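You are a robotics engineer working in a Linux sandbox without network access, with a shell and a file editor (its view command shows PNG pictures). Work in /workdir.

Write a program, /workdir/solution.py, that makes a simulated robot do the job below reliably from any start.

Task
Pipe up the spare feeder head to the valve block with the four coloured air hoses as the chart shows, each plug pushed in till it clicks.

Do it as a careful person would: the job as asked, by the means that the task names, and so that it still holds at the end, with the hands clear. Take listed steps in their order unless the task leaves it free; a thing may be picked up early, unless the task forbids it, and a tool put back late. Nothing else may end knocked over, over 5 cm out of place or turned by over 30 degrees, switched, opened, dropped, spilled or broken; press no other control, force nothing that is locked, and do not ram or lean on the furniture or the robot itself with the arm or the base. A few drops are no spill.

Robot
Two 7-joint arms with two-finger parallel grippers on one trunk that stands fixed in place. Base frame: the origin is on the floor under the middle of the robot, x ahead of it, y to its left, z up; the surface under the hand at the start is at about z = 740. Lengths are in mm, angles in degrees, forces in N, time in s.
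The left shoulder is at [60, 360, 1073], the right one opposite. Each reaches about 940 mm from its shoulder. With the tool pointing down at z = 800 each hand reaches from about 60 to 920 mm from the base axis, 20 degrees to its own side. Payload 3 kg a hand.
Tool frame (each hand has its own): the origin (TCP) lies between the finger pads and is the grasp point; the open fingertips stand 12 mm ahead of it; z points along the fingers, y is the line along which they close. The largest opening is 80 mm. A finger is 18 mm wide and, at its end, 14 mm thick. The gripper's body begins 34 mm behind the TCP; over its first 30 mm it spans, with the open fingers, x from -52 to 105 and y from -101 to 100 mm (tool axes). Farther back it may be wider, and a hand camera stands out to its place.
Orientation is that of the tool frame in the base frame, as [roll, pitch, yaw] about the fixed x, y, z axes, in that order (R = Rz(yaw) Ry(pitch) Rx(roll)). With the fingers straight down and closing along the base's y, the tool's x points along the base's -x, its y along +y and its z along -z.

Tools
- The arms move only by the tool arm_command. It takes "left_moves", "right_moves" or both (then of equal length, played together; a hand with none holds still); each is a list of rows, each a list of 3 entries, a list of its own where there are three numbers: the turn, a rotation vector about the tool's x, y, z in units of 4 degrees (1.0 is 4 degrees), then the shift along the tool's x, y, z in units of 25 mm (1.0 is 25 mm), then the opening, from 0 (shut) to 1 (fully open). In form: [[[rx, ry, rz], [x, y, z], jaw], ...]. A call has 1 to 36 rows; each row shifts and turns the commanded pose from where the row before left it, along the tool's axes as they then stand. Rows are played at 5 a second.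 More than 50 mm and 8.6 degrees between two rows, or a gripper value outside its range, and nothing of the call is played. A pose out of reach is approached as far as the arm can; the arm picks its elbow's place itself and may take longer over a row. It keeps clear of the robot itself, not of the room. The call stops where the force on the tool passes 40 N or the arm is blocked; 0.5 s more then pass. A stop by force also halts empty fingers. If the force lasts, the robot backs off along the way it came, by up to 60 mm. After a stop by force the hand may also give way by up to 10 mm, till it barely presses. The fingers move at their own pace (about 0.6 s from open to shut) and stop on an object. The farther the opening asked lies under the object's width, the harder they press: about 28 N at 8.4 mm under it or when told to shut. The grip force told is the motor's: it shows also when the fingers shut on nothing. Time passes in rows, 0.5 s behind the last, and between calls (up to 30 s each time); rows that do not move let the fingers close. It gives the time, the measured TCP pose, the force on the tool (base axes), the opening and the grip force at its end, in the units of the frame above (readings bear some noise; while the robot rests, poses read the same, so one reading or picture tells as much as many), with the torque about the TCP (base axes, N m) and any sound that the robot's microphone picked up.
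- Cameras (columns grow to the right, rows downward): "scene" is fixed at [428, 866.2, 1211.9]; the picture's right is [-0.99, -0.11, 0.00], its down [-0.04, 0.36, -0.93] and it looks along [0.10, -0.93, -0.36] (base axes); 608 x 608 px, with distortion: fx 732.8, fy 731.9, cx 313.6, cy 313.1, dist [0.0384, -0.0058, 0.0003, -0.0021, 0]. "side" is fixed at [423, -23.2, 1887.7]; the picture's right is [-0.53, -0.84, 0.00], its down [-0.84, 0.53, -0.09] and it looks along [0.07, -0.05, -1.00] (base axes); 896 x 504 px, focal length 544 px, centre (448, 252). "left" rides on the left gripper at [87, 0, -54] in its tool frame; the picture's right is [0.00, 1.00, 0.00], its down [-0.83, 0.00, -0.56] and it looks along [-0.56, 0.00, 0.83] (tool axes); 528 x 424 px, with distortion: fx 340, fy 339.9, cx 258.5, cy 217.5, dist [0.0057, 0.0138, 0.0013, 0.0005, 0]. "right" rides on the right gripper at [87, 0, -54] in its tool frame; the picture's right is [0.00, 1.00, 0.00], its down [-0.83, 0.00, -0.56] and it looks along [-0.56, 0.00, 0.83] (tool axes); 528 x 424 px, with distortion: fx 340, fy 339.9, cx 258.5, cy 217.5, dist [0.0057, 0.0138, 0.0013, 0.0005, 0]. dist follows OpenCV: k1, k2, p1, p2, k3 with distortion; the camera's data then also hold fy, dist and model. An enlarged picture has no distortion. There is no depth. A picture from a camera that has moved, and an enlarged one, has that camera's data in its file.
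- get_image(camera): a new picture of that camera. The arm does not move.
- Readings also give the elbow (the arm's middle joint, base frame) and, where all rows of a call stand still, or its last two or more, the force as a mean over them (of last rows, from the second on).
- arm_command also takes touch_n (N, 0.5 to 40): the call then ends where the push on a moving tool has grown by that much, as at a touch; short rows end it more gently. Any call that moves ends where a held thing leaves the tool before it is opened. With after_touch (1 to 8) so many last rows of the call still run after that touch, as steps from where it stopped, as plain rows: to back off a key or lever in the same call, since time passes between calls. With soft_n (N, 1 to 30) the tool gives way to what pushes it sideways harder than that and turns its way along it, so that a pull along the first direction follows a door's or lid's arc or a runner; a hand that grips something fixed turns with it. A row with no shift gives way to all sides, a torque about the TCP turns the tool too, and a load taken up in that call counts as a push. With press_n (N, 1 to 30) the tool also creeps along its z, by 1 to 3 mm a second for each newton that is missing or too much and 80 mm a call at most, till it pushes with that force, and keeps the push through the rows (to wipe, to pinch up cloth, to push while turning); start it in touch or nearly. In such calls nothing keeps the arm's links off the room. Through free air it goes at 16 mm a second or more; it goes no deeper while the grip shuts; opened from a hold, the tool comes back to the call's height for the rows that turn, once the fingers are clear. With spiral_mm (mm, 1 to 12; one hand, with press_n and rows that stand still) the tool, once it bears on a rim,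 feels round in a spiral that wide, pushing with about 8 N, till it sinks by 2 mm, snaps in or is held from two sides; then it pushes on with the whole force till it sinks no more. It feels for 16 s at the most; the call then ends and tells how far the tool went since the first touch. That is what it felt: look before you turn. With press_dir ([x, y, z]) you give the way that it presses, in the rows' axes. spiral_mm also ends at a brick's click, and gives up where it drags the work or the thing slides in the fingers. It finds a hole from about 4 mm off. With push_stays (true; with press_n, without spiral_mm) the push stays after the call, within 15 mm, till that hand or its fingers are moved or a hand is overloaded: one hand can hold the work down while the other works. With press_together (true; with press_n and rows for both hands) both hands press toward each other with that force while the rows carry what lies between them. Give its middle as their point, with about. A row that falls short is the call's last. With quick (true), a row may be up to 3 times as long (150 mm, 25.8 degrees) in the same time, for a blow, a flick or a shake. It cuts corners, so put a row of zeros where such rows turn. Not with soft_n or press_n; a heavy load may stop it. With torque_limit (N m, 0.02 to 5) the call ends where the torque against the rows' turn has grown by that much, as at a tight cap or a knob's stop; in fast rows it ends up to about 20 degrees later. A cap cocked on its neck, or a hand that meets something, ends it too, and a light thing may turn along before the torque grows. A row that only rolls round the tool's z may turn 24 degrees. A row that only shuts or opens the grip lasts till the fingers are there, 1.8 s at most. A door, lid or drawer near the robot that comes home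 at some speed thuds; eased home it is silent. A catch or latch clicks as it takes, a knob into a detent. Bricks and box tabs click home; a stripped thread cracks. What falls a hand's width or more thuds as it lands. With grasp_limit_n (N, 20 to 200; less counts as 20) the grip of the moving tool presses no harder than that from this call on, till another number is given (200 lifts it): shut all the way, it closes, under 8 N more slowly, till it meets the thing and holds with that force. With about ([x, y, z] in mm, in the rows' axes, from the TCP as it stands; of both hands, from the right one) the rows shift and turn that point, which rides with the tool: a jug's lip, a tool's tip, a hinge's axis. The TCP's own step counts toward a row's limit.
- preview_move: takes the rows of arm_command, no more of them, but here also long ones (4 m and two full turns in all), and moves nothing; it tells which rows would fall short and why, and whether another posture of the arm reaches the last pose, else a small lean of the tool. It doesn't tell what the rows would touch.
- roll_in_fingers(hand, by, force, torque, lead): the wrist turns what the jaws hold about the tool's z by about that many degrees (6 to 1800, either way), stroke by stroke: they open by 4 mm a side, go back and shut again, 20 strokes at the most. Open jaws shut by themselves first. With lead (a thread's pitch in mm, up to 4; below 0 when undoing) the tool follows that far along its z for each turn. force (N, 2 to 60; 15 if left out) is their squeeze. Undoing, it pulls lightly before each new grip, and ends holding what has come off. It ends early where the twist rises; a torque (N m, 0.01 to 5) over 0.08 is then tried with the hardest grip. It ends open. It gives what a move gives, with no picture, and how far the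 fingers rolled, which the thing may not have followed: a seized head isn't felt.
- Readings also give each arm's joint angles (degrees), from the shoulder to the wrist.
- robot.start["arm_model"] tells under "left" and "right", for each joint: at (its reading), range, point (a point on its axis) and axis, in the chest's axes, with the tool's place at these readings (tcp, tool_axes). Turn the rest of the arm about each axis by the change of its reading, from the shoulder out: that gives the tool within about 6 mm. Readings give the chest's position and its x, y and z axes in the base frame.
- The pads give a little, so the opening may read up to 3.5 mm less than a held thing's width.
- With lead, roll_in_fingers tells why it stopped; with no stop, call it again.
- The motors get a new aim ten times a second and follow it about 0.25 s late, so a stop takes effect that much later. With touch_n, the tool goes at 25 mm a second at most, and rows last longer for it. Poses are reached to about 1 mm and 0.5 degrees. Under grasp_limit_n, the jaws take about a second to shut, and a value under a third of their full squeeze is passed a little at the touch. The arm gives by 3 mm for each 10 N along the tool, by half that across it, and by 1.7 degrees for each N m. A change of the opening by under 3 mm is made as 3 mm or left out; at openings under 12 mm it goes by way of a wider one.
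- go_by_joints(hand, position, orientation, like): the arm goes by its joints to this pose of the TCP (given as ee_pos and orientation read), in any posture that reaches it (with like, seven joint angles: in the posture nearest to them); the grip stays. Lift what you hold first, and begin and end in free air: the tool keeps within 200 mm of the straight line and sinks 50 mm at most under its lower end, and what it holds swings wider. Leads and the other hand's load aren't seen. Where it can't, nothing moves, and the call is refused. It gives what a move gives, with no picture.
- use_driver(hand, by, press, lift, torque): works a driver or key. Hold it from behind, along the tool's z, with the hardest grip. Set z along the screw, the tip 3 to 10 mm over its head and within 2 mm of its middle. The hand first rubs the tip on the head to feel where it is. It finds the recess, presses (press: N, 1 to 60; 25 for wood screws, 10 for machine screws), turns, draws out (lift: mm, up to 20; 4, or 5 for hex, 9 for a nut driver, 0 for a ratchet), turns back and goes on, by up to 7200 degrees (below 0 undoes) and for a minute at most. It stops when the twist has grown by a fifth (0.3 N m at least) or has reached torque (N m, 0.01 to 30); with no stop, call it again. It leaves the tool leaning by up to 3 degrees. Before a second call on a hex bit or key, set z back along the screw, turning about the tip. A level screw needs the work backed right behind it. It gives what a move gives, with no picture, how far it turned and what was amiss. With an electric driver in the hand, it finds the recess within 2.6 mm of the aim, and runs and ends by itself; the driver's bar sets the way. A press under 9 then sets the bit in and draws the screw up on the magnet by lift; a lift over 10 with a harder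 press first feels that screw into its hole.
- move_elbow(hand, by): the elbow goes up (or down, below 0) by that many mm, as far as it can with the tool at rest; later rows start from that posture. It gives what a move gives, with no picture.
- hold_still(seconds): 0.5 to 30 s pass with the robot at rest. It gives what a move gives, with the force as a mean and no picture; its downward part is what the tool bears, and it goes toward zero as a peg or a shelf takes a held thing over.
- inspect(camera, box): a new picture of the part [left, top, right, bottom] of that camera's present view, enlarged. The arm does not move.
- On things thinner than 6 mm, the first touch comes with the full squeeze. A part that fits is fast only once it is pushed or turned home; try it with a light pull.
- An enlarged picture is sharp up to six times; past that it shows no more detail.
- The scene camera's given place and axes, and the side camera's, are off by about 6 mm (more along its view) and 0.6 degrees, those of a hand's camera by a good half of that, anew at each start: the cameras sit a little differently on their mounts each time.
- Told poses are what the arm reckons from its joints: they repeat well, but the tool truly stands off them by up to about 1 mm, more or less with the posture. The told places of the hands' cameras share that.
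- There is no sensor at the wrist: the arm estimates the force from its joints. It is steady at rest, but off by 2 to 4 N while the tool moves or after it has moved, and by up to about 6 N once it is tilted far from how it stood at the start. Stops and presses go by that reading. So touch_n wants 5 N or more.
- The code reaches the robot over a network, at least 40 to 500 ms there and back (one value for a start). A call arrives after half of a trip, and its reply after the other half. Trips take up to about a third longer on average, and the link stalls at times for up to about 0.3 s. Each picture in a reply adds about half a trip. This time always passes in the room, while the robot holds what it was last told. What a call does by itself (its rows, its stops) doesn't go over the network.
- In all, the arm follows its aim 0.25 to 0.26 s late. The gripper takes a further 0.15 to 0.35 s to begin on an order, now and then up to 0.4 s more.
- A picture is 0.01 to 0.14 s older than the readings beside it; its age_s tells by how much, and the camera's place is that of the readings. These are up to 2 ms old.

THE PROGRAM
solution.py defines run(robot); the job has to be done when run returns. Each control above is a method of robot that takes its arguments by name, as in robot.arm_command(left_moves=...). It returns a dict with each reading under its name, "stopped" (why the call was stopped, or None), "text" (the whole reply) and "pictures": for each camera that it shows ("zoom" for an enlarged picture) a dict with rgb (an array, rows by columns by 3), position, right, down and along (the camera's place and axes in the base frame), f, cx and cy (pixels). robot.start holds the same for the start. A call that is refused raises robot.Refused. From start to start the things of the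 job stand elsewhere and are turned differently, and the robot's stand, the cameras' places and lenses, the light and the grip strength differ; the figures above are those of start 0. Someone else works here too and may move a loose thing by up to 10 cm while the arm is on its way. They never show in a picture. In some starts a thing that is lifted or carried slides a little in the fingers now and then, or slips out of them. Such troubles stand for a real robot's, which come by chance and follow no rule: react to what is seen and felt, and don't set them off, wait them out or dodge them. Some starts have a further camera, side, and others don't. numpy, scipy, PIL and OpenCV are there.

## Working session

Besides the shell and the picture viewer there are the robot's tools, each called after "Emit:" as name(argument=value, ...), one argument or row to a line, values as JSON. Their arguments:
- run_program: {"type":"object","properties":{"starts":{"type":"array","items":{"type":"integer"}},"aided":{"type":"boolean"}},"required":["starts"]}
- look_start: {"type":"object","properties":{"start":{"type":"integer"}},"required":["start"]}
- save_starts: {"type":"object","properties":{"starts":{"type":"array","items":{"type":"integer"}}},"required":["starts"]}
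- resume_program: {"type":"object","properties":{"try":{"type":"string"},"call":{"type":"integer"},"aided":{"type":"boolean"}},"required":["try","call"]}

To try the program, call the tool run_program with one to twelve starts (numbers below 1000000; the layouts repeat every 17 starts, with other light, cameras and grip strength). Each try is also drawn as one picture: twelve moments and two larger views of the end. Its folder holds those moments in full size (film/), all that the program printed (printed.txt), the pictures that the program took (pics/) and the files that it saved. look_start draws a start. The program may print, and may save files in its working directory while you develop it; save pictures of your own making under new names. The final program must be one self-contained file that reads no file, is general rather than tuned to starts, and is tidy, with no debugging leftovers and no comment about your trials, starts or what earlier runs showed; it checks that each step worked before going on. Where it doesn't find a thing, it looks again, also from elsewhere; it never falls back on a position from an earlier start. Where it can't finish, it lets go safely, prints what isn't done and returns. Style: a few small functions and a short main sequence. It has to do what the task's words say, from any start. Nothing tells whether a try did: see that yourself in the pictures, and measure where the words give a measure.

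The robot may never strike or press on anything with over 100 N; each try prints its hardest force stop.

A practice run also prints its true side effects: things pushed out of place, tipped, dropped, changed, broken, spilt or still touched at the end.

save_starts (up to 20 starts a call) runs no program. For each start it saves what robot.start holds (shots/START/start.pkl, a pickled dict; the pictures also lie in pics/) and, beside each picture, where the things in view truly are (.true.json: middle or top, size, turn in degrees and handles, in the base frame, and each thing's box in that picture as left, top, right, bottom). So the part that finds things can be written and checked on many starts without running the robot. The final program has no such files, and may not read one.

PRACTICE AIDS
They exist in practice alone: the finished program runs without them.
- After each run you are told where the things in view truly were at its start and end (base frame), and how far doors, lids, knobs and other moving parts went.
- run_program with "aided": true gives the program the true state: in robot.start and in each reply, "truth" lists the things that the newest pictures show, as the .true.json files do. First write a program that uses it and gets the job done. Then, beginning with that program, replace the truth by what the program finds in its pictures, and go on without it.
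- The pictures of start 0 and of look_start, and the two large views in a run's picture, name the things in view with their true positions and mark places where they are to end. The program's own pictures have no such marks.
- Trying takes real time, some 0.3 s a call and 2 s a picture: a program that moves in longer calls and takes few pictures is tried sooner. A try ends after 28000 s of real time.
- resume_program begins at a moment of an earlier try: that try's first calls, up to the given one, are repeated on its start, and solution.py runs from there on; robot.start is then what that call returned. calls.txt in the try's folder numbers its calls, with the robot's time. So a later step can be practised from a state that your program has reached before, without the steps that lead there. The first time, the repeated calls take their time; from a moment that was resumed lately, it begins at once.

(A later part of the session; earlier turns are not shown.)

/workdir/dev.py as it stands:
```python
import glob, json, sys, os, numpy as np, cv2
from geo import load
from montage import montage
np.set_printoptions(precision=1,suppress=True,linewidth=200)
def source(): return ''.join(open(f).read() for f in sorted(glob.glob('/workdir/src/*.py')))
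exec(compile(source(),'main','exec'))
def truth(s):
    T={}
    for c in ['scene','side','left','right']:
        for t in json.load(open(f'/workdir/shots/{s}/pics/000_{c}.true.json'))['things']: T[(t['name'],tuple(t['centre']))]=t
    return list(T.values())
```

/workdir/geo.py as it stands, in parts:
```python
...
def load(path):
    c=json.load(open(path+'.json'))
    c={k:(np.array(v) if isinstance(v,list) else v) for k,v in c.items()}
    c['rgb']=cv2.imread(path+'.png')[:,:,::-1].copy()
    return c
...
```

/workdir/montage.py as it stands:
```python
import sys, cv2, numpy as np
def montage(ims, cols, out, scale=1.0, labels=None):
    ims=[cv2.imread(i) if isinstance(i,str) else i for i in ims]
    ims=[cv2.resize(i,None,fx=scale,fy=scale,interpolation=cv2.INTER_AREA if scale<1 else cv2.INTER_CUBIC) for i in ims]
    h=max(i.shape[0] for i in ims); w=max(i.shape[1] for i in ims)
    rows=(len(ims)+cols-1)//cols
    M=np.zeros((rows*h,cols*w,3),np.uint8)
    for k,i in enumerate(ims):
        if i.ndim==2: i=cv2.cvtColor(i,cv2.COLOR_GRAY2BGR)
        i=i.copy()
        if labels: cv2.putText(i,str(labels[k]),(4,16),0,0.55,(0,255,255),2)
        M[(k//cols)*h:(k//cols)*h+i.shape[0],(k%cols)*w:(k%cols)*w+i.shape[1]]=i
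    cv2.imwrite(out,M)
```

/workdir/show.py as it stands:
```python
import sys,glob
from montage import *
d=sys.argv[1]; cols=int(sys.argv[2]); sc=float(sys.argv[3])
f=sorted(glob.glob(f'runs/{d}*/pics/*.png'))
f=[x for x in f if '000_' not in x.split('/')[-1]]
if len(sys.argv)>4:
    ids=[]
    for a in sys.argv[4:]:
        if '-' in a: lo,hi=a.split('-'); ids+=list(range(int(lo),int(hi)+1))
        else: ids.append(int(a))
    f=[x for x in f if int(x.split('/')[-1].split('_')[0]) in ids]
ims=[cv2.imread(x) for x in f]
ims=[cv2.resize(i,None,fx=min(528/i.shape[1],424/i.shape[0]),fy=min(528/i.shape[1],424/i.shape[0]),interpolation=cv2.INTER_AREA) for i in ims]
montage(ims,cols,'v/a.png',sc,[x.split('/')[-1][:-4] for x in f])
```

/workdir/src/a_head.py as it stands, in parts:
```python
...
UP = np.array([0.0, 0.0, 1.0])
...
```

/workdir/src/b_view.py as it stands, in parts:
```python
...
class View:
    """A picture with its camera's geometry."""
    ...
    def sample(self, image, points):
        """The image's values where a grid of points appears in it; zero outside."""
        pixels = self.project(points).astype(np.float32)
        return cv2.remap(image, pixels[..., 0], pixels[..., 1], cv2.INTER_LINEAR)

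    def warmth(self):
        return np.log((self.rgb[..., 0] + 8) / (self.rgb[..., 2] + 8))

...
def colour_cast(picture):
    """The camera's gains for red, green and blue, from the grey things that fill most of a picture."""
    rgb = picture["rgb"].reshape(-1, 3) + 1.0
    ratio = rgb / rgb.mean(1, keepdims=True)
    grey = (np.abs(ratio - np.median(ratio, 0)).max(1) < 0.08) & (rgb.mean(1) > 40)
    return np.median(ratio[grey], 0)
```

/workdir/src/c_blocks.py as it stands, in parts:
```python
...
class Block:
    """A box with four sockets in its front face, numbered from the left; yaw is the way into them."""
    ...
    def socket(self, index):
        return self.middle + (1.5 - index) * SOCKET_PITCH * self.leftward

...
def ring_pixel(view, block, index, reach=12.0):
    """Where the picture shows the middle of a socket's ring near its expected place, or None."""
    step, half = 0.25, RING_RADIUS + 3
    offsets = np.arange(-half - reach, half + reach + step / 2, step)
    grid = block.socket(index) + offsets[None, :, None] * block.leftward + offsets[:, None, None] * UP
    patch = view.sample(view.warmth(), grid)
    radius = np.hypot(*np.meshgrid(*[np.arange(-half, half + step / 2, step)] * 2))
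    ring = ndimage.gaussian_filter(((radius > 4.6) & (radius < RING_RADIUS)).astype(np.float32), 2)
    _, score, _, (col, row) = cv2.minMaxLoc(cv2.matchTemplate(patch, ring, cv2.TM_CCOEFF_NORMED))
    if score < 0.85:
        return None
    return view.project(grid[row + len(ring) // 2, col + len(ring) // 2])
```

```bash
cd /workdir; python3 show.py 009_start13 5 0.65; cat > t1.py <<'E'
from dev import *
import pickle
src=open('src/c_blocks.py').read().replace("    if score < 0.85:","    print(round(score,2),end=' ')\n    if score < 0.85:")
exec(src)
for run,bl in (('009_start13',[Block([755,141,790],10),Block([802,-108,790],10.5)]),('009_start0',[Block([689,64,790],-11.6),Block([637.7,-182,790],-12)])):
  for f in sorted(glob.glob(f'runs/{run}/pics/0*[tf].png'))[4:14]:
    c=load(f[:-4]); v=View(c,colour_cast(c)); print(f[-14:],end=' ')
    for b in bl:
        for i in range(4): ring_pixel(v,b,i)
    print()
E
python3 t1.py
```

```text
s/011_left.png 0.68 0.77 0.78 0.79 0.26 0.0 0.0 0.0 
s/014_left.png 0.78 0.79 0.8 0.81 0.8 0.63 0.23 0.15 
s/018_left.png 0.71 0.72 0.73 0.74 0.0 0.0 0.0 0.0 
s/021_left.png 0.0 0.0 0.0 0.26 0.77 0.79 0.78 0.78 
s/025_left.png 0.32 0.7 0.75 0.78 0.77 0.79 0.76 0.74 
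/030_right.png 0.0 0.0 0.0 0.22 0.77 0.76 0.77 0.8 
/033_right.png 0.14 0.45 0.81 0.82 0.83 0.81 0.83 0.82 
/037_right.png 0.0 0.0 0.0 0.0 0.75 0.74 0.75 0.76 
/040_right.png 0.77 0.77 0.77 0.78 0.26 0.0 0.0 0.0 
/044_right.png 0.73 0.76 0.77 0.8 0.78 0.79 0.76 0.74 
s/011_left.png 0.93 0.93 0.94 0.93 0.26 0.0 0.0 0.0 
s/014_left.png 0.92 0.92 0.92 0.92 0.9 0.88 0.75 0.82 
s/018_left.png 0.94 0.94 0.94 0.94 0.01 0.0 0.0 0.0 
s/021_left.png 0.0 0.0 0.0 0.4 0.91 0.94 0.95 0.95 
s/025_left.png 0.83 0.84 0.86 0.87 0.84 0.84 0.84 0.82 
/030_right.png 0.0 0.0 0.0 0.26 0.88 0.87 0.86 0.87 
/033_right.png 0.81 0.83 0.86 0.88 0.89 0.9 0.89 0.88 
/037_right.png 0.0 0.0 0.0 0.08 0.86 0.87 0.86 0.86 
/040_right.png 0.88 0.87 0.86 0.85 0.26 0.0 0.0 0.0 
/044_right.png 0.81 0.82 0.83 0.84 0.81 0.81 0.79 0.78 
```

View /workdir/v/a.png

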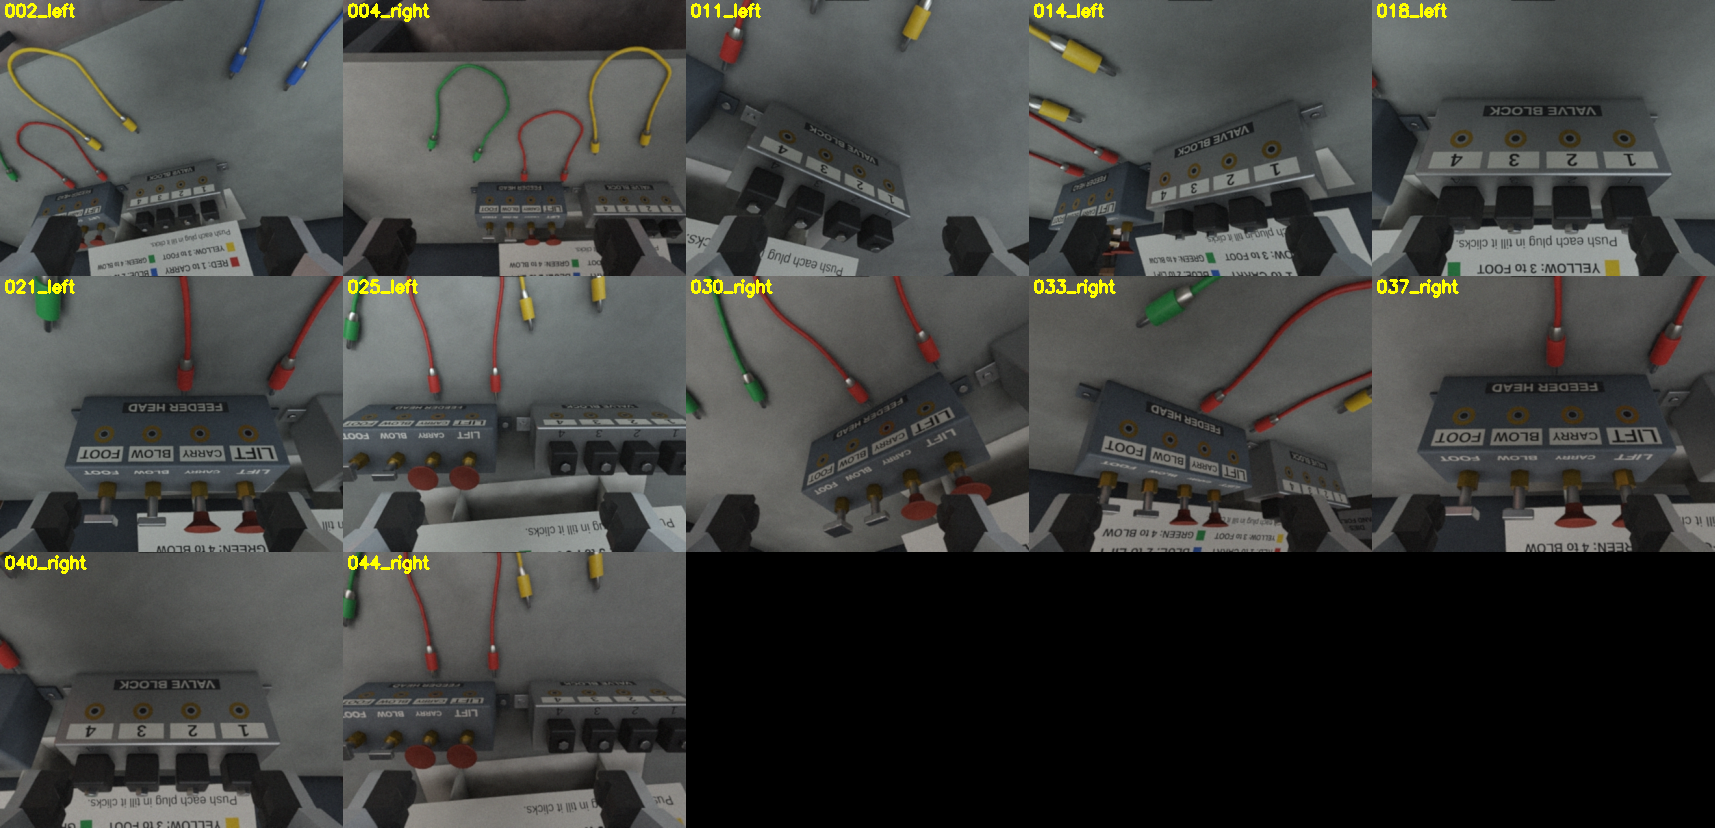

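```bash
cd /workdir; cat > t1.py <<'E'
from dev import *
out=[]
for run,n,b in (('009_start13','018_left',Block([755,141,790],10)),('009_start13','037_right',Block([802,-108,790],10.5)),('009_start0','018_left',Block([689,64,790],-11.6)),('009_start0','037_right',Block([637.7,-182,790],-12))):
    c=load(f'runs/{run}/pics/{n}'); v=View(c,colour_cast(c))
    o=np.arange(-20,20,0.2);grid=b.socket(1)+o[None,:,None]*b.leftward+o[:,None,None]*UP
    out.append(np.clip(v.sample(v.rgb,grid)[...,::-1]*2,0,255).astype(np.uint8))
    out.append(np.clip(v.sample(v.warmth(),grid)*150+70,0,255).astype(np.uint8))
montage(out,8,'v/a.png',1)
E
python3 t1.py
```

```text
(no output)
```

View /workdir/v/a.png

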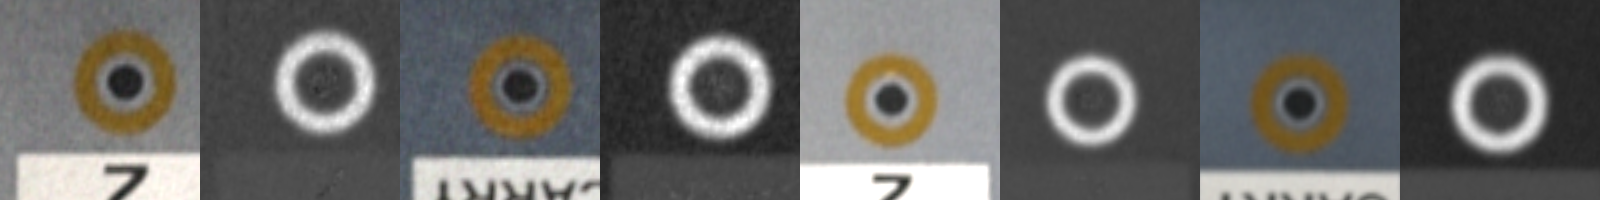

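```bash
cd /workdir; cat > t1.py <<'E'
from dev import *
for s in range(17): print(s,{tuple(t['size']) for t in truth(s) if 'plug' in t['name']},{tuple(t['foot_top_z']) for t in truth(s) if 'plug' in t['name']})
E
python3 t1.py | cut -c1-100; python3 -c "
import cv2
from montage import *
ims=[]
for f,(x,y) in (('runs/009_start13/pics/014_left.png',(90,85)),('runs/009_start13/pics/033_right.png',(210,55)),('runs/009_start13/pics/037_right.png',(282,110))):
    i=cv2.imread(f)[max(y-50,0):y+50,x-70:x+70]; ims.append(i)
for k in ('014_left','033_right'): ims.append(cv2.resize(cv2.imread(f'runs/009_start0/pics/{k}.png'),None,fx=.25,fy=.25,interpolation=cv2.INTER_AREA))
montage(ims[:3],3,'v/a.png',3)"
```

```text
0 {(15.0, 15.0, 49.0)} {(740.0, 755.0)}
1 {(15.0, 15.0, 49.0)} {(740.0, 755.0)}
2 {(15.0, 15.0, 49.0)} {(740.0, 755.0), (739.0, 757.0)}
3 {(15.0, 15.0, 49.0)} {(740.0, 755.0), (739.0, 756.0)}
4 {(15.0, 15.0, 49.0)} {(740.0, 755.0), (739.0, 756.0)}
5 {(15.0, 15.0, 49.0)} {(740.0, 755.0)}
6 {(15.0, 15.0, 49.0)} {(740.0, 755.0)}
7 {(15.0, 15.0, 49.0)} {(740.0, 755.0)}
8 {(15.0, 15.0, 49.0)} {(740.0, 755.0), (739.0, 756.0)}
9 {(15.0, 15.0, 49.0)} {(740.0, 755.0)}
10 {(15.0, 15.0, 49.0)} {(740.0, 755.0), (739.0, 756.0), (739.0, 757.0)}
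11 {(15.0, 15.0, 49.0)} {(739.0, 755.0), (740.0, 755.0), (739.0, 756.0)}
12 {(15.0, 15.0, 49.0)} {(740.0, 755.0)}
13 {(15.0, 15.0, 49.0)} {(740.0, 755.0)}
14 {(15.0, 15.0, 49.0)} {(740.0, 755.0), (739.0, 756.0)}
15 {(15.0, 15.0, 49.0)} {(740.0, 755.0), (739.0, 756.0), (739.0, 757.0)}
16 {(15.0, 15.0, 49.0)} {(740.0, 755.0), (739.0, 757.0)}
```

View /workdir/v/a.png

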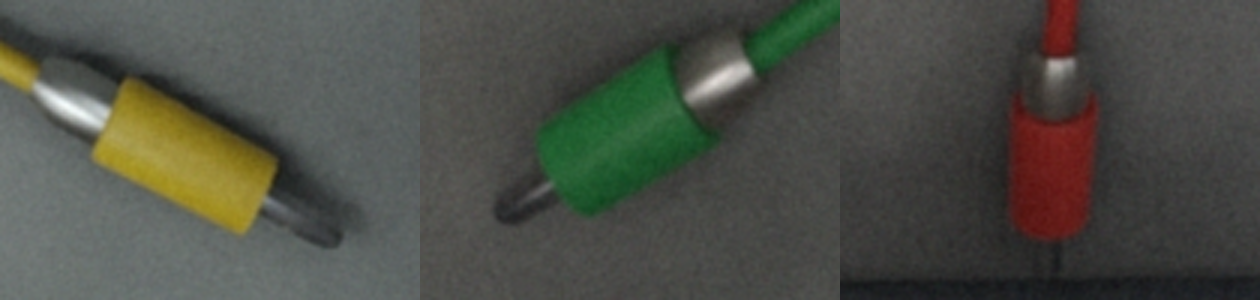

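```bash
cd /workdir && ls && for f in src/*.py; do echo "#### $f"; cat $f; done
```

```text
base.py
dev.py
exp1.py
frames.pkl
geo.py
mk.py
montage.py
pics
runs
shots
show.py
solution.py
src
start0
t1.py
t2.py
v
#### src/a_head.py
"""Pipe the spare feeder head to the valve block with the four air hoses, as the chart shows.

Lengths are in mm, angles in degrees, forces in N; places are in the robot's base frame.
"""
import itertools

import cv2
import numpy as np
from scipy import ndimage
from scipy.optimize import least_squares
from scipy.spatial.transform import Rotation

HANDS = ("left", "right")
UP = np.array([0.0, 0.0, 1.0])
HUES = {"red": 2.0, "yellow": 47.0, "green": 137.0, "blue": 221.0}

BENCH_Z = 740.0
SOCKET_Z, SOCKET_PITCH, RING_RADIUS = 790.0, 45.0, 9.0
SLEEVE_RADIUS, SLEEVE_HALF, PLUG_HALF = 7.5, 12.5, 24.5


def heading(yaw, pitch=0.0):
    yaw, pitch = np.radians([yaw, pitch])
    return np.array([np.cos(yaw) * np.cos(pitch), np.sin(yaw) * np.cos(pitch), np.sin(pitch)])


def yaw_of(vector):
    return np.degrees(np.arctan2(vector[1], vector[0]))


def wrap(angle):
    return (angle + 180.0) % 360.0 - 180.0


def unit(vector):
    return vector / np.linalg.norm(vector, axis=-1, keepdims=True)


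def tool_axes(yaw, lean):
    """Tool orientation with the fingers down, leaning towards the heading yaw, the camera behind them."""
    return Rotation.from_euler("yz", [-lean, yaw], degrees=True).as_matrix() @ np.diag([-1.0, 1.0, -1.0])

#### src/b_view.py

# ---------------------------------------------------------------- pictures

class View:
    """A picture with its camera's geometry."""

    def __init__(self, picture, gains=1.0):
        self.rgb = picture["rgb"].astype(np.float32) / np.float32(gains)
        self.size = np.array(self.rgb.shape[1::-1])
        self.matrix = np.array([[picture["f"], 0, picture["cx"]],
                                [0, picture.get("fy", picture["f"]), picture["cy"]], [0, 0, 1.0]])
        self.dist = np.array(picture.get("dist", np.zeros(5)), float)
        self.told = np.array(picture["position"], float), np.array([picture[k] for k in ("right", "down", "along")])
        self.origin, self.axes = self.told

    def mounted(self, error):
        """Allow for the camera's error on its mount: a shift and a turn in its own axes."""
        origin, axes = self.told
        self.origin = origin + error[:3] @ axes
        self.axes = Rotation.from_rotvec(error[3:], degrees=True).as_matrix() @ axes
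        return self

    def rays(self, pixels):
        flat = cv2.undistortPoints(np.array(pixels, float).reshape(-1, 1, 2), self.matrix, self.dist)[:, 0]
        return unit(np.c_[flat, np.ones(len(flat))] @ self.axes)

    def on_plane(self, pixels, point, normal=UP):
        rays = self.rays(pixels)
        return self.origin + rays * ((point - self.origin) @ normal / (rays @ normal))[:, None]

    def project(self, points):
        local = (np.asarray(points, float) - self.origin) @ self.axes.T
        flat = np.clip(local[..., :2] / np.maximum(local[..., 2:], 1e-3), -2, 2)
        x, y = flat[..., 0], flat[..., 1]
        k1, k2, p1, p2, _ = self.dist
        r2 = x * x + y * y
        radial = 1 + k1 * r2 + k2 * r2 * r2
        bent = np.stack([x * radial + 2 * p1 * x * y + p2 * (r2 + 2 * x * x),
                         y * radial + 2 * p2 * x * y + p1 * (r2 + 2 * y * y)], -1)
        return bent * np.diag(self.matrix)[:2] + self.matrix[:2, 2]

    def sample(self, image, points):
        """The image's values where a grid of points appears in it; zero outside."""
        pixels = self.project(points).astype(np.float32)
        return cv2.remap(image, pixels[..., 0], pixels[..., 1], cv2.INTER_LINEAR)

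    def warmth(self):
        return np.log((self.rgb[..., 0] + 8) / (self.rgb[..., 2] + 8))

    def colour_mask(self, colour):
        hue, saturation, value = cv2.split(cv2.cvtColor(cv2.blur(self.rgb, (2, 2)) / 255, cv2.COLOR_RGB2HSV))
        return (np.abs(wrap(hue - HUES[colour])) < 16) & (saturation > 0.42) & (value > 0.1)


def colour_cast(picture):
    """The camera's gains for red, green and blue, from the grey things that fill most of a picture."""
    rgb = picture["rgb"].reshape(-1, 3) + 1.0
    ratio = rgb / rgb.mean(1, keepdims=True)
    grey = (np.abs(ratio - np.median(ratio, 0)).max(1) < 0.08) & (rgb.mean(1) > 40)
    return np.median(ratio[grey], 0)

#### src/c_blocks.py

# ---------------------------------------------------------------- the two blocks

class Block:
    """A box with four sockets in its front face, numbered from the left; yaw is the way into them."""

    def __init__(self, middle, yaw):
        self.middle, self.yaw = np.array(middle, float), float(yaw)
        self.inward, self.leftward = heading(yaw), heading(yaw + 90)

    def socket(self, index):
        return self.middle + (1.5 - index) * SOCKET_PITCH * self.leftward

    def local(self, points):
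        return (points - self.middle) @ np.array([self.inward, self.leftward, UP]).T


def ring_spots(view):
    """Places, at the sockets' height, of small brass blobs with a dark middle."""
    warmth = view.warmth()
    scale = view.matrix[0, 0] / 340
    fine = ndimage.gaussian_filter(warmth, 0.7 * scale)
    blobs = ndimage.gaussian_filter(warmth, 2.5 * scale) - ndimage.gaussian_filter(warmth, 9 * scale)
    labels, _ = ndimage.label(ndimage.binary_fill_holes(blobs > 0.07))
    spots = []
    for label, box in enumerate(ndimage.find_objects(labels), 1):
        rows, cols = np.nonzero(labels[box] == label)
        rows, cols = rows + box[0].start, cols + box[1].start
        place = view.on_plane([cols.mean(), rows.mean()], SOCKET_Z * UP)[0]
        radius = RING_RADIUS * view.matrix[0, 0] / np.linalg.norm(place - view.origin)
        hollow = fine[round(rows.mean()), round(cols.mean())] < 0.85 * np.percentile(fine[rows, cols], 85)
        if hollow and 0.3 < len(rows) / (np.pi * radius ** 2) < 2.2:
            spots.append(place)
    return spots


def socket_rows(view):
    """The blocks of which a picture shows all four sockets, each with how blue its face is."""
    spots = np.array(ring_spots(view))
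    found = []
    for a, b in itertools.permutations(spots, 2):
        block = Block((a + b) / 2, yaw_of(a - b) - 90)
        sockets = np.array([block.socket(i) for i in range(4)])
        misses = np.linalg.norm(sockets[:, None] - spots, axis=2).min(1)
        if abs(block.yaw) < 70 and misses.max() < 5:
            face = view.sample(view.warmth(), ((sockets[1:] + sockets[:-1]) / 2)[None])
            found.append((block, -float(np.median(face))))
    return found


def ring_pixel(view, block, index, reach=12.0):
    """Where the picture shows the middle of a socket's ring near its expected place, or None."""
    step, half = 0.25, RING_RADIUS + 3
    offsets = np.arange(-half - reach, half + reach + step / 2, step)
    grid = block.socket(index) + offsets[None, :, None] * block.leftward + offsets[:, None, None] * UP
    patch = view.sample(view.warmth(), grid)
    radius = np.hypot(*np.meshgrid(*[np.arange(-half, half + step / 2, step)] * 2))
    ring = ndimage.gaussian_filter(((radius > 4.6) & (radius < RING_RADIUS)).astype(np.float32), 2)
    _, score, _, (col, row) = cv2.minMaxLoc(cv2.matchTemplate(patch, ring, cv2.TM_CCOEFF_NORMED))
    if score < 0.85:
        return None
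    return view.project(grid[row + len(ring) // 2, col + len(ring) // 2])

#### src/d_arm.py

# ---------------------------------------------------------------- the arms

class Trouble(Exception):
    """A step did not work out."""


class Pose:
    """A place of the TCP, with the hand's yaw and lean as in tool_axes."""

    def __init__(self, place, yaw, lean):
        self.place, self.yaw, self.lean = np.array(place, float), float(yaw), float(lean)
        self.axes = tool_axes(yaw, lean)

    def shifted(self, by):
        return Pose(self.place + by, self.yaw, self.lean)

    def at_height(self, z):
        return self.shifted((z - self.place[2]) * UP)

    def steps_to(self, goal, step, turn=7.0):
        swing = np.hypot(goal.yaw - self.yaw, goal.lean - self.lean)
        count = int(np.ceil(max(np.linalg.norm(goal.place - self.place) / step, swing / turn, 1)))
        return [Pose(self.place + k * (goal.place - self.place), self.yaw + k * (goal.yaw - self.yaw),
                     self.lean + k * (goal.lean - self.lean)) for k in np.arange(1, count + 1) / count]


class Arm:
    """One arm with its gripper and camera; aim is the pose that it was last told."""

    def __init__(self, robot, hand):
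        self.robot, self.hand, self.side = robot, hand, 1 if hand == "left" else -1
        self.gains, self.mount = colour_cast(robot.start["pictures"][hand]), np.zeros(6)
        self.aim, self.gap = Pose(np.zeros(3), 0, 0), robot.start[hand + "_opening"]
        self.note(robot.start)
        self.aim = self.pose

    def note(self, reply):
        axes = Rotation.from_euler("xyz", reply[self.hand + "_orientation"], degrees=True).as_matrix()
        yaw = self.aim.yaw + wrap(yaw_of(axes[:, 1]) - 90 - self.aim.yaw)
        self.pose = Pose(reply[self.hand + "_ee_pos"], yaw, np.degrees(np.arctan2(-axes[2, 0], -axes[2, 2])))
        self.pose.axes = axes
        self.force = np.array(reply.get(self.hand + "_mean force", reply[self.hand + "_contact_force"]), float)
        self.opening, self.stopped = reply[self.hand + "_opening"], reply["stopped"]

    def path(self, goals, step, turn=7.0):
        poses = [self.aim]
        for goal in goals:
            poses += poses[-1].steps_to(goal, step, turn)
        return poses

    def rows(self, poses):
        return [[(Rotation.from_matrix(a.axes.T @ b.axes).as_rotvec(degrees=True) / 4).tolist(),
                 ((b.place - a.place) @ a.axes / 25).tolist(), self.gap / 80] for a, b in zip(poses, poses[1:])]

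    def move(self, *goals, step=40.0, rest=0, **options):
        """Go through the goals, then stand still for some rows; False if the move was stopped."""
        poses = self.path(goals, step)
        poses += poses[-1:] * rest
        for first in range(0, len(poses) - 1, 36):
            part = poses[first:first + 37]
            self.note(self.robot.arm_command(**{self.hand + "_moves": self.rows(part)}, **options))
            self.aim = self.pose if self.stopped or "press_n" in options else part[-1]
            if self.stopped:
                return False
        return True

    def go(self, *goals, **options):
        """Move through free air."""
        if not self.move(*goals, **options) or np.linalg.norm(self.pose.place - self.aim.place) > 6:
            self.aim = self.pose
            raise Trouble(f"the {self.hand} hand did not arrive: {self.stopped}")

    def set_gap(self, gap):
        self.gap = gap
        self.move(rest=2)

    def reaches(self, *goals):
        poses = self.path(goals, 400.0, 45.0)
        try:
            return "fall short" not in self.robot.preview_move(**{self.hand + "_moves": self.rows(poses)})["text"]
        except self.robot.Refused:
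            return False

    def look(self):
        return View(self.robot.get_image(camera=self.hand)["pictures"][self.hand], self.gains).mounted(self.mount)

    def look_closely(self, view, point, width):
        """An enlarged picture, about width mm wide, of the place where the present view shows a point."""
        half = width / 2 * view.matrix[0, 0] / ((point - view.origin) @ view.axes[2]) * view.size / view.size[0]
        half = np.minimum(half, view.size / 2)
        middle = np.clip(view.project(point), half, view.size - half)
        box = np.r_[middle - half, middle + half].round().astype(int).tolist()
        return View(self.robot.inspect(camera=self.hand, box=box)["pictures"]["zoom"], self.gains).mounted(self.mount)

#### src/e_find.py

# ---------------------------------------------------------------- finding the blocks

def find_blocks(arms):
    """Look over the bench until both blocks have been seen: the valve block and the blue-grey feeder head."""
    found = {}
    for x, y, yaw in ((450, 190, -10), (400, 230, 15), (400, 190, -35), (520, 190, -10)):
        for arm in arms:
            arm.go(Pose([x, arm.side * y, 1010], arm.side * yaw, 12), rest=1)
            for block, blueness in socket_rows(arm.look()):
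                found.setdefault(blueness > 0.115, block)
        if len(found) == 2:
            return found[False], found[True]
    raise Trouble("the valve block and the feeder head were not both found")


def bench_frame(blocks):
    """A frame midway between the blocks' faces, at the bench's top."""
    middle = (blocks[0].middle + blocks[1].middle) / 2
    return Block([middle[0], middle[1], BENCH_Z], (blocks[0].yaw + blocks[1].yaw) / 2)


def rest_pose(arm, bench):
    return Pose([400, arm.side * 400 + 0.5 * np.clip(bench.middle[1], -100, 100), 1100], 0, 0)


def measure_blocks(arms, blocks):
    """Look at the sockets from several sides; fit the blocks' places and the cameras' mounts to these views."""
    bench, sightings = bench_frame(blocks), []
    for arm in arms:
        arm.go(rest_pose(arm, bench))
    for number, arm in enumerate(arms):
        near, far = sorted(blocks, key=lambda block: -arm.side * bench.local(block.middle)[1])
        for block, swing, lean, back, z in ((near, 35, 5, 70, 930), (near, -35, 25, 110, 885), (near, 0, 20, 60, 885),
                                            (far, 0, 20, 90, 885), (bench, 0, -10, 50, 1000)):
            yaw = block.yaw + arm.side * swing
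            pose = Pose(block.middle - back * heading(yaw) - 30 * abs(swing) / 35 * block.inward, yaw, lean).at_height(z)
            if arm.reaches(pose):
                arm.go(pose, rest=2)
                view = arm.look()
                for which, index in itertools.product(range(2), range(4)):
                    pixel = ring_pixel(view, blocks[which], index)
                    if pixel is not None:
                        sightings.append((number, view, which, index, pixel))
        arm.go(rest_pose(arm, bench))
    return fit_blocks(arms, blocks, sightings)


def fit_blocks(arms, blocks, sightings):
    def unpack(x):
        return [Block(x[i:i + 3], x[i + 3]) for i in (0, 4)], x[8:].reshape(2, 6)

    def misses(x):
        fitted, mounts = unpack(x)
        out = [mounts / [4, 4, 4, 0.4, 0.4, 0.4] * 0.5, (x[[2, 6]] - SOCKET_Z) * 0.5]
        for number, view, which, index, pixel in sightings:
            view.mounted(mounts[number])
            out.append(np.cross(fitted[which].socket(index) - view.origin, view.rays(pixel)[0]) / 2)
        return np.concatenate([np.ravel(part) for part in out])

    seen = [(number, which) for number, _, which, _, _ in sightings]
    if any(sum(pair[axis] == value for pair in seen) < 8 for axis in (0, 1) for value in (0, 1)):
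        raise Trouble("too few sockets were seen")
    start = np.r_[blocks[0].middle, blocks[0].yaw, blocks[1].middle, blocks[1].yaw, np.zeros(12)]
    fit = least_squares(misses, start, loss="soft_l1", f_scale=0.5)
    fitted, mounts = unpack(fit.x)
    for arm, mount in zip(arms, mounts):
        arm.mount = mount
    print("DBG fit", len(sightings), np.round(fit.x, 2), "rms", 2 * np.sqrt(np.mean(fit.fun[14:] ** 2) * 3))
    return fitted
```

```bash
cd /workdir && for f in mk.py dev.py geo.py show.py exp1.py; do echo "#### $f"; cat $f; done; ls runs; ls runs/009_start0 runs/009_start0/pics; nproc; free -g
```

```text
#### mk.py
import glob,sys
src=''.join(open(f).read() for f in sorted(glob.glob('/workdir/src/*.py')))
for a in sys.argv[1:]: src+='\n'+open(a).read()
open('/workdir/solution.py','w').write(src)
#### dev.py
import glob, json, sys, os, numpy as np, cv2
from geo import load
from montage import montage
np.set_printoptions(precision=1,suppress=True,linewidth=200)
def source(): return ''.join(open(f).read() for f in sorted(glob.glob('/workdir/src/*.py')))
exec(compile(source(),'main','exec'))
def truth(s):
    T={}
    for c in ['scene','side','left','right']:
        for t in json.load(open(f'/workdir/shots/{s}/pics/000_{c}.true.json'))['things']: T[(t['name'],tuple(t['centre']))]=t
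    return list(T.values())
#### geo.py
import json, numpy as np, cv2
def load(path):
    c=json.load(open(path+'.json'))
    c={k:(np.array(v) if isinstance(v,list) else v) for k,v in c.items()}
    c['rgb']=cv2.imread(path+'.png')[:,:,::-1].copy()
    return c
def K(c): return np.array([[c['f'],0,c['cx']],[0,c.get('fy',c['f']),c['cy']],[0,0,1.]])
def ray(c,uv):
    n=cv2.undistortPoints(np.array(uv,float).reshape(-1,1,2),K(c),np.array(c.get('dist',np.zeros(5)),float)).reshape(-1,2)
    d=n[:,:1]*c['right']+n[:,1:]*c['down']+c['along']
    return (d/np.linalg.norm(d,axis=1,keepdims=True)).squeeze()
def proj(c,P):
    Q=(np.array(P,float).reshape(-1,3)-c['position'])@np.array([c['right'],c['down'],c['along']]).T
    return cv2.projectPoints(Q,np.zeros(3),np.zeros(3),K(c),np.array(c.get('dist',np.zeros(5)),float))[0].reshape(-1,2).squeeze()
def tri(obs):
    A=np.zeros((3,3));b=np.zeros(3)
    for c,uv in obs:
        d=ray(c,uv);M=np.eye(3)-np.outer(d,d);A+=M;b+=M@c['position']
    P=np.linalg.solve(A,b)
    return P,[np.linalg.norm(np.cross(P-c['position'],ray(c,uv))) for c,uv in obs]
def onplane(c,uv,p,n):
    d=ray(c,uv);n=np.array(n,float)
    return c['position']+d*((np.array(p)-c['position'])@n/(d@n))[...,None] if d.ndim>1 else c['position']+d*((np.array(p)-c['position'])@n/(d@n))
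#### show.py
import sys,glob
from montage import *
d=sys.argv[1]; cols=int(sys.argv[2]); sc=float(sys.argv[3])
f=sorted(glob.glob(f'runs/{d}*/pics/*.png'))
f=[x for x in f if '000_' not in x.split('/')[-1]]
if len(sys.argv)>4:
    ids=[]
    for a in sys.argv[4:]:
        if '-' in a: lo,hi=a.split('-'); ids+=list(range(int(lo),int(hi)+1))
        else: ids.append(int(a))
    f=[x for x in f if int(x.split('/')[-1].split('_')[0]) in ids]
ims=[cv2.imread(x) for x in f]
ims=[cv2.resize(i,None,fx=min(528/i.shape[1],424/i.shape[0]),fy=min(528/i.shape[1],424/i.shape[0]),interpolation=cv2.INTER_AREA) for i in ims]
montage(ims,cols,'v/a.png',sc,[x.split('/')[-1][:-4] for x in f])
#### exp1.py
import pickle
np.set_printoptions(precision=2,suppress=True,linewidth=200)
def run(robot):
    arms=[Arm(robot,h) for h in HANDS]
    blocks=measure_blocks(arms,find_blocks(arms)); bench=bench_frame(blocks)
    def at(i,l,z): return bench.middle+i*bench.inward+l*bench.leftward+(z-BENCH_Z)*UP
    arms[0].go(Pose(at(-200,40,1040),bench.yaw,45),rest=1); v=arms[0].look()
    arms[0].look_closely(v,at(200,0,1000),600)
    arms[0].go(rest_pose(arms[0],bench))
    views=[]
    for a in arms:
        a.go(Pose(at(-110,a.side*220,1110),bench.yaw,-25),rest=1); views.append(a.look())
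    pickle.dump(dict(blocks=[(b.middle,b.yaw) for b in blocks],mounts=[a.mount for a in arms],gains=[a.gains for a in arms]),open('cal.pkl','wb'))
002_start0
003_start0
004_start0
005_start0
006_start0
006_start1
006_start2
006_start3
006_start4
006_start5
006_start6
006_start7
006_start8
007_start10
007_start11
007_start12
007_start13
007_start14
007_start15
007_start16
007_start9
008_start0
009_start0
009_start13
009_start5
009_start8
runs/009_start0:
cal.pkl
calls.txt
film
film.png
pics
printed.txt
solution.py

runs/009_start0/pics:
000_left.json
000_left.png
000_right.json
000_right.png
000_scene.json
000_scene.png
000_side.json
000_side.png
002_left.json
002_left.png
004_right.json
004_right.png
011_left.json
011_left.png
014_left.json
014_left.png
018_left.json
018_left.png
021_left.json
021_left.png
025_left.json
025_left.png
030_right.json
030_right.png
033_right.json
033_right.png
037_right.json
037_right.png
040_right.json
040_right.png
044_right.json
044_right.png
048_left.json
048_left.png
049_zoom.json
049_zoom.png
053_left.json
053_left.png
055_right.json
055_right.png
2
               total        used        free      shared  buff/cache   available
Mem:               3           0           3           0           0           3
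Swap:              0           0           0
```

```bash
cd /workdir && python3 -c "
import cv2,numpy as np
a=[cv2.imread(f'runs/009_start{s}/pics/{n}.png') for s,ns in ((0,['048_left','049_zoom','053_left','055_right']),) for n in ns]
print([x.shape for x in a])
"; ls runs/009_start8/pics | tail -8; python3 show.py 009_start0 2 1.2 48-55; cp v/a.png v/b.png; python3 show.py 009_start8 2 1.2 44-60
```

```text
[(424, 528, 3), (425, 528, 3), (424, 528, 3), (424, 528, 3)]
048_left.json
048_left.png
049_zoom.json
049_zoom.png
053_left.json
053_left.png
055_right.json
055_right.png
```

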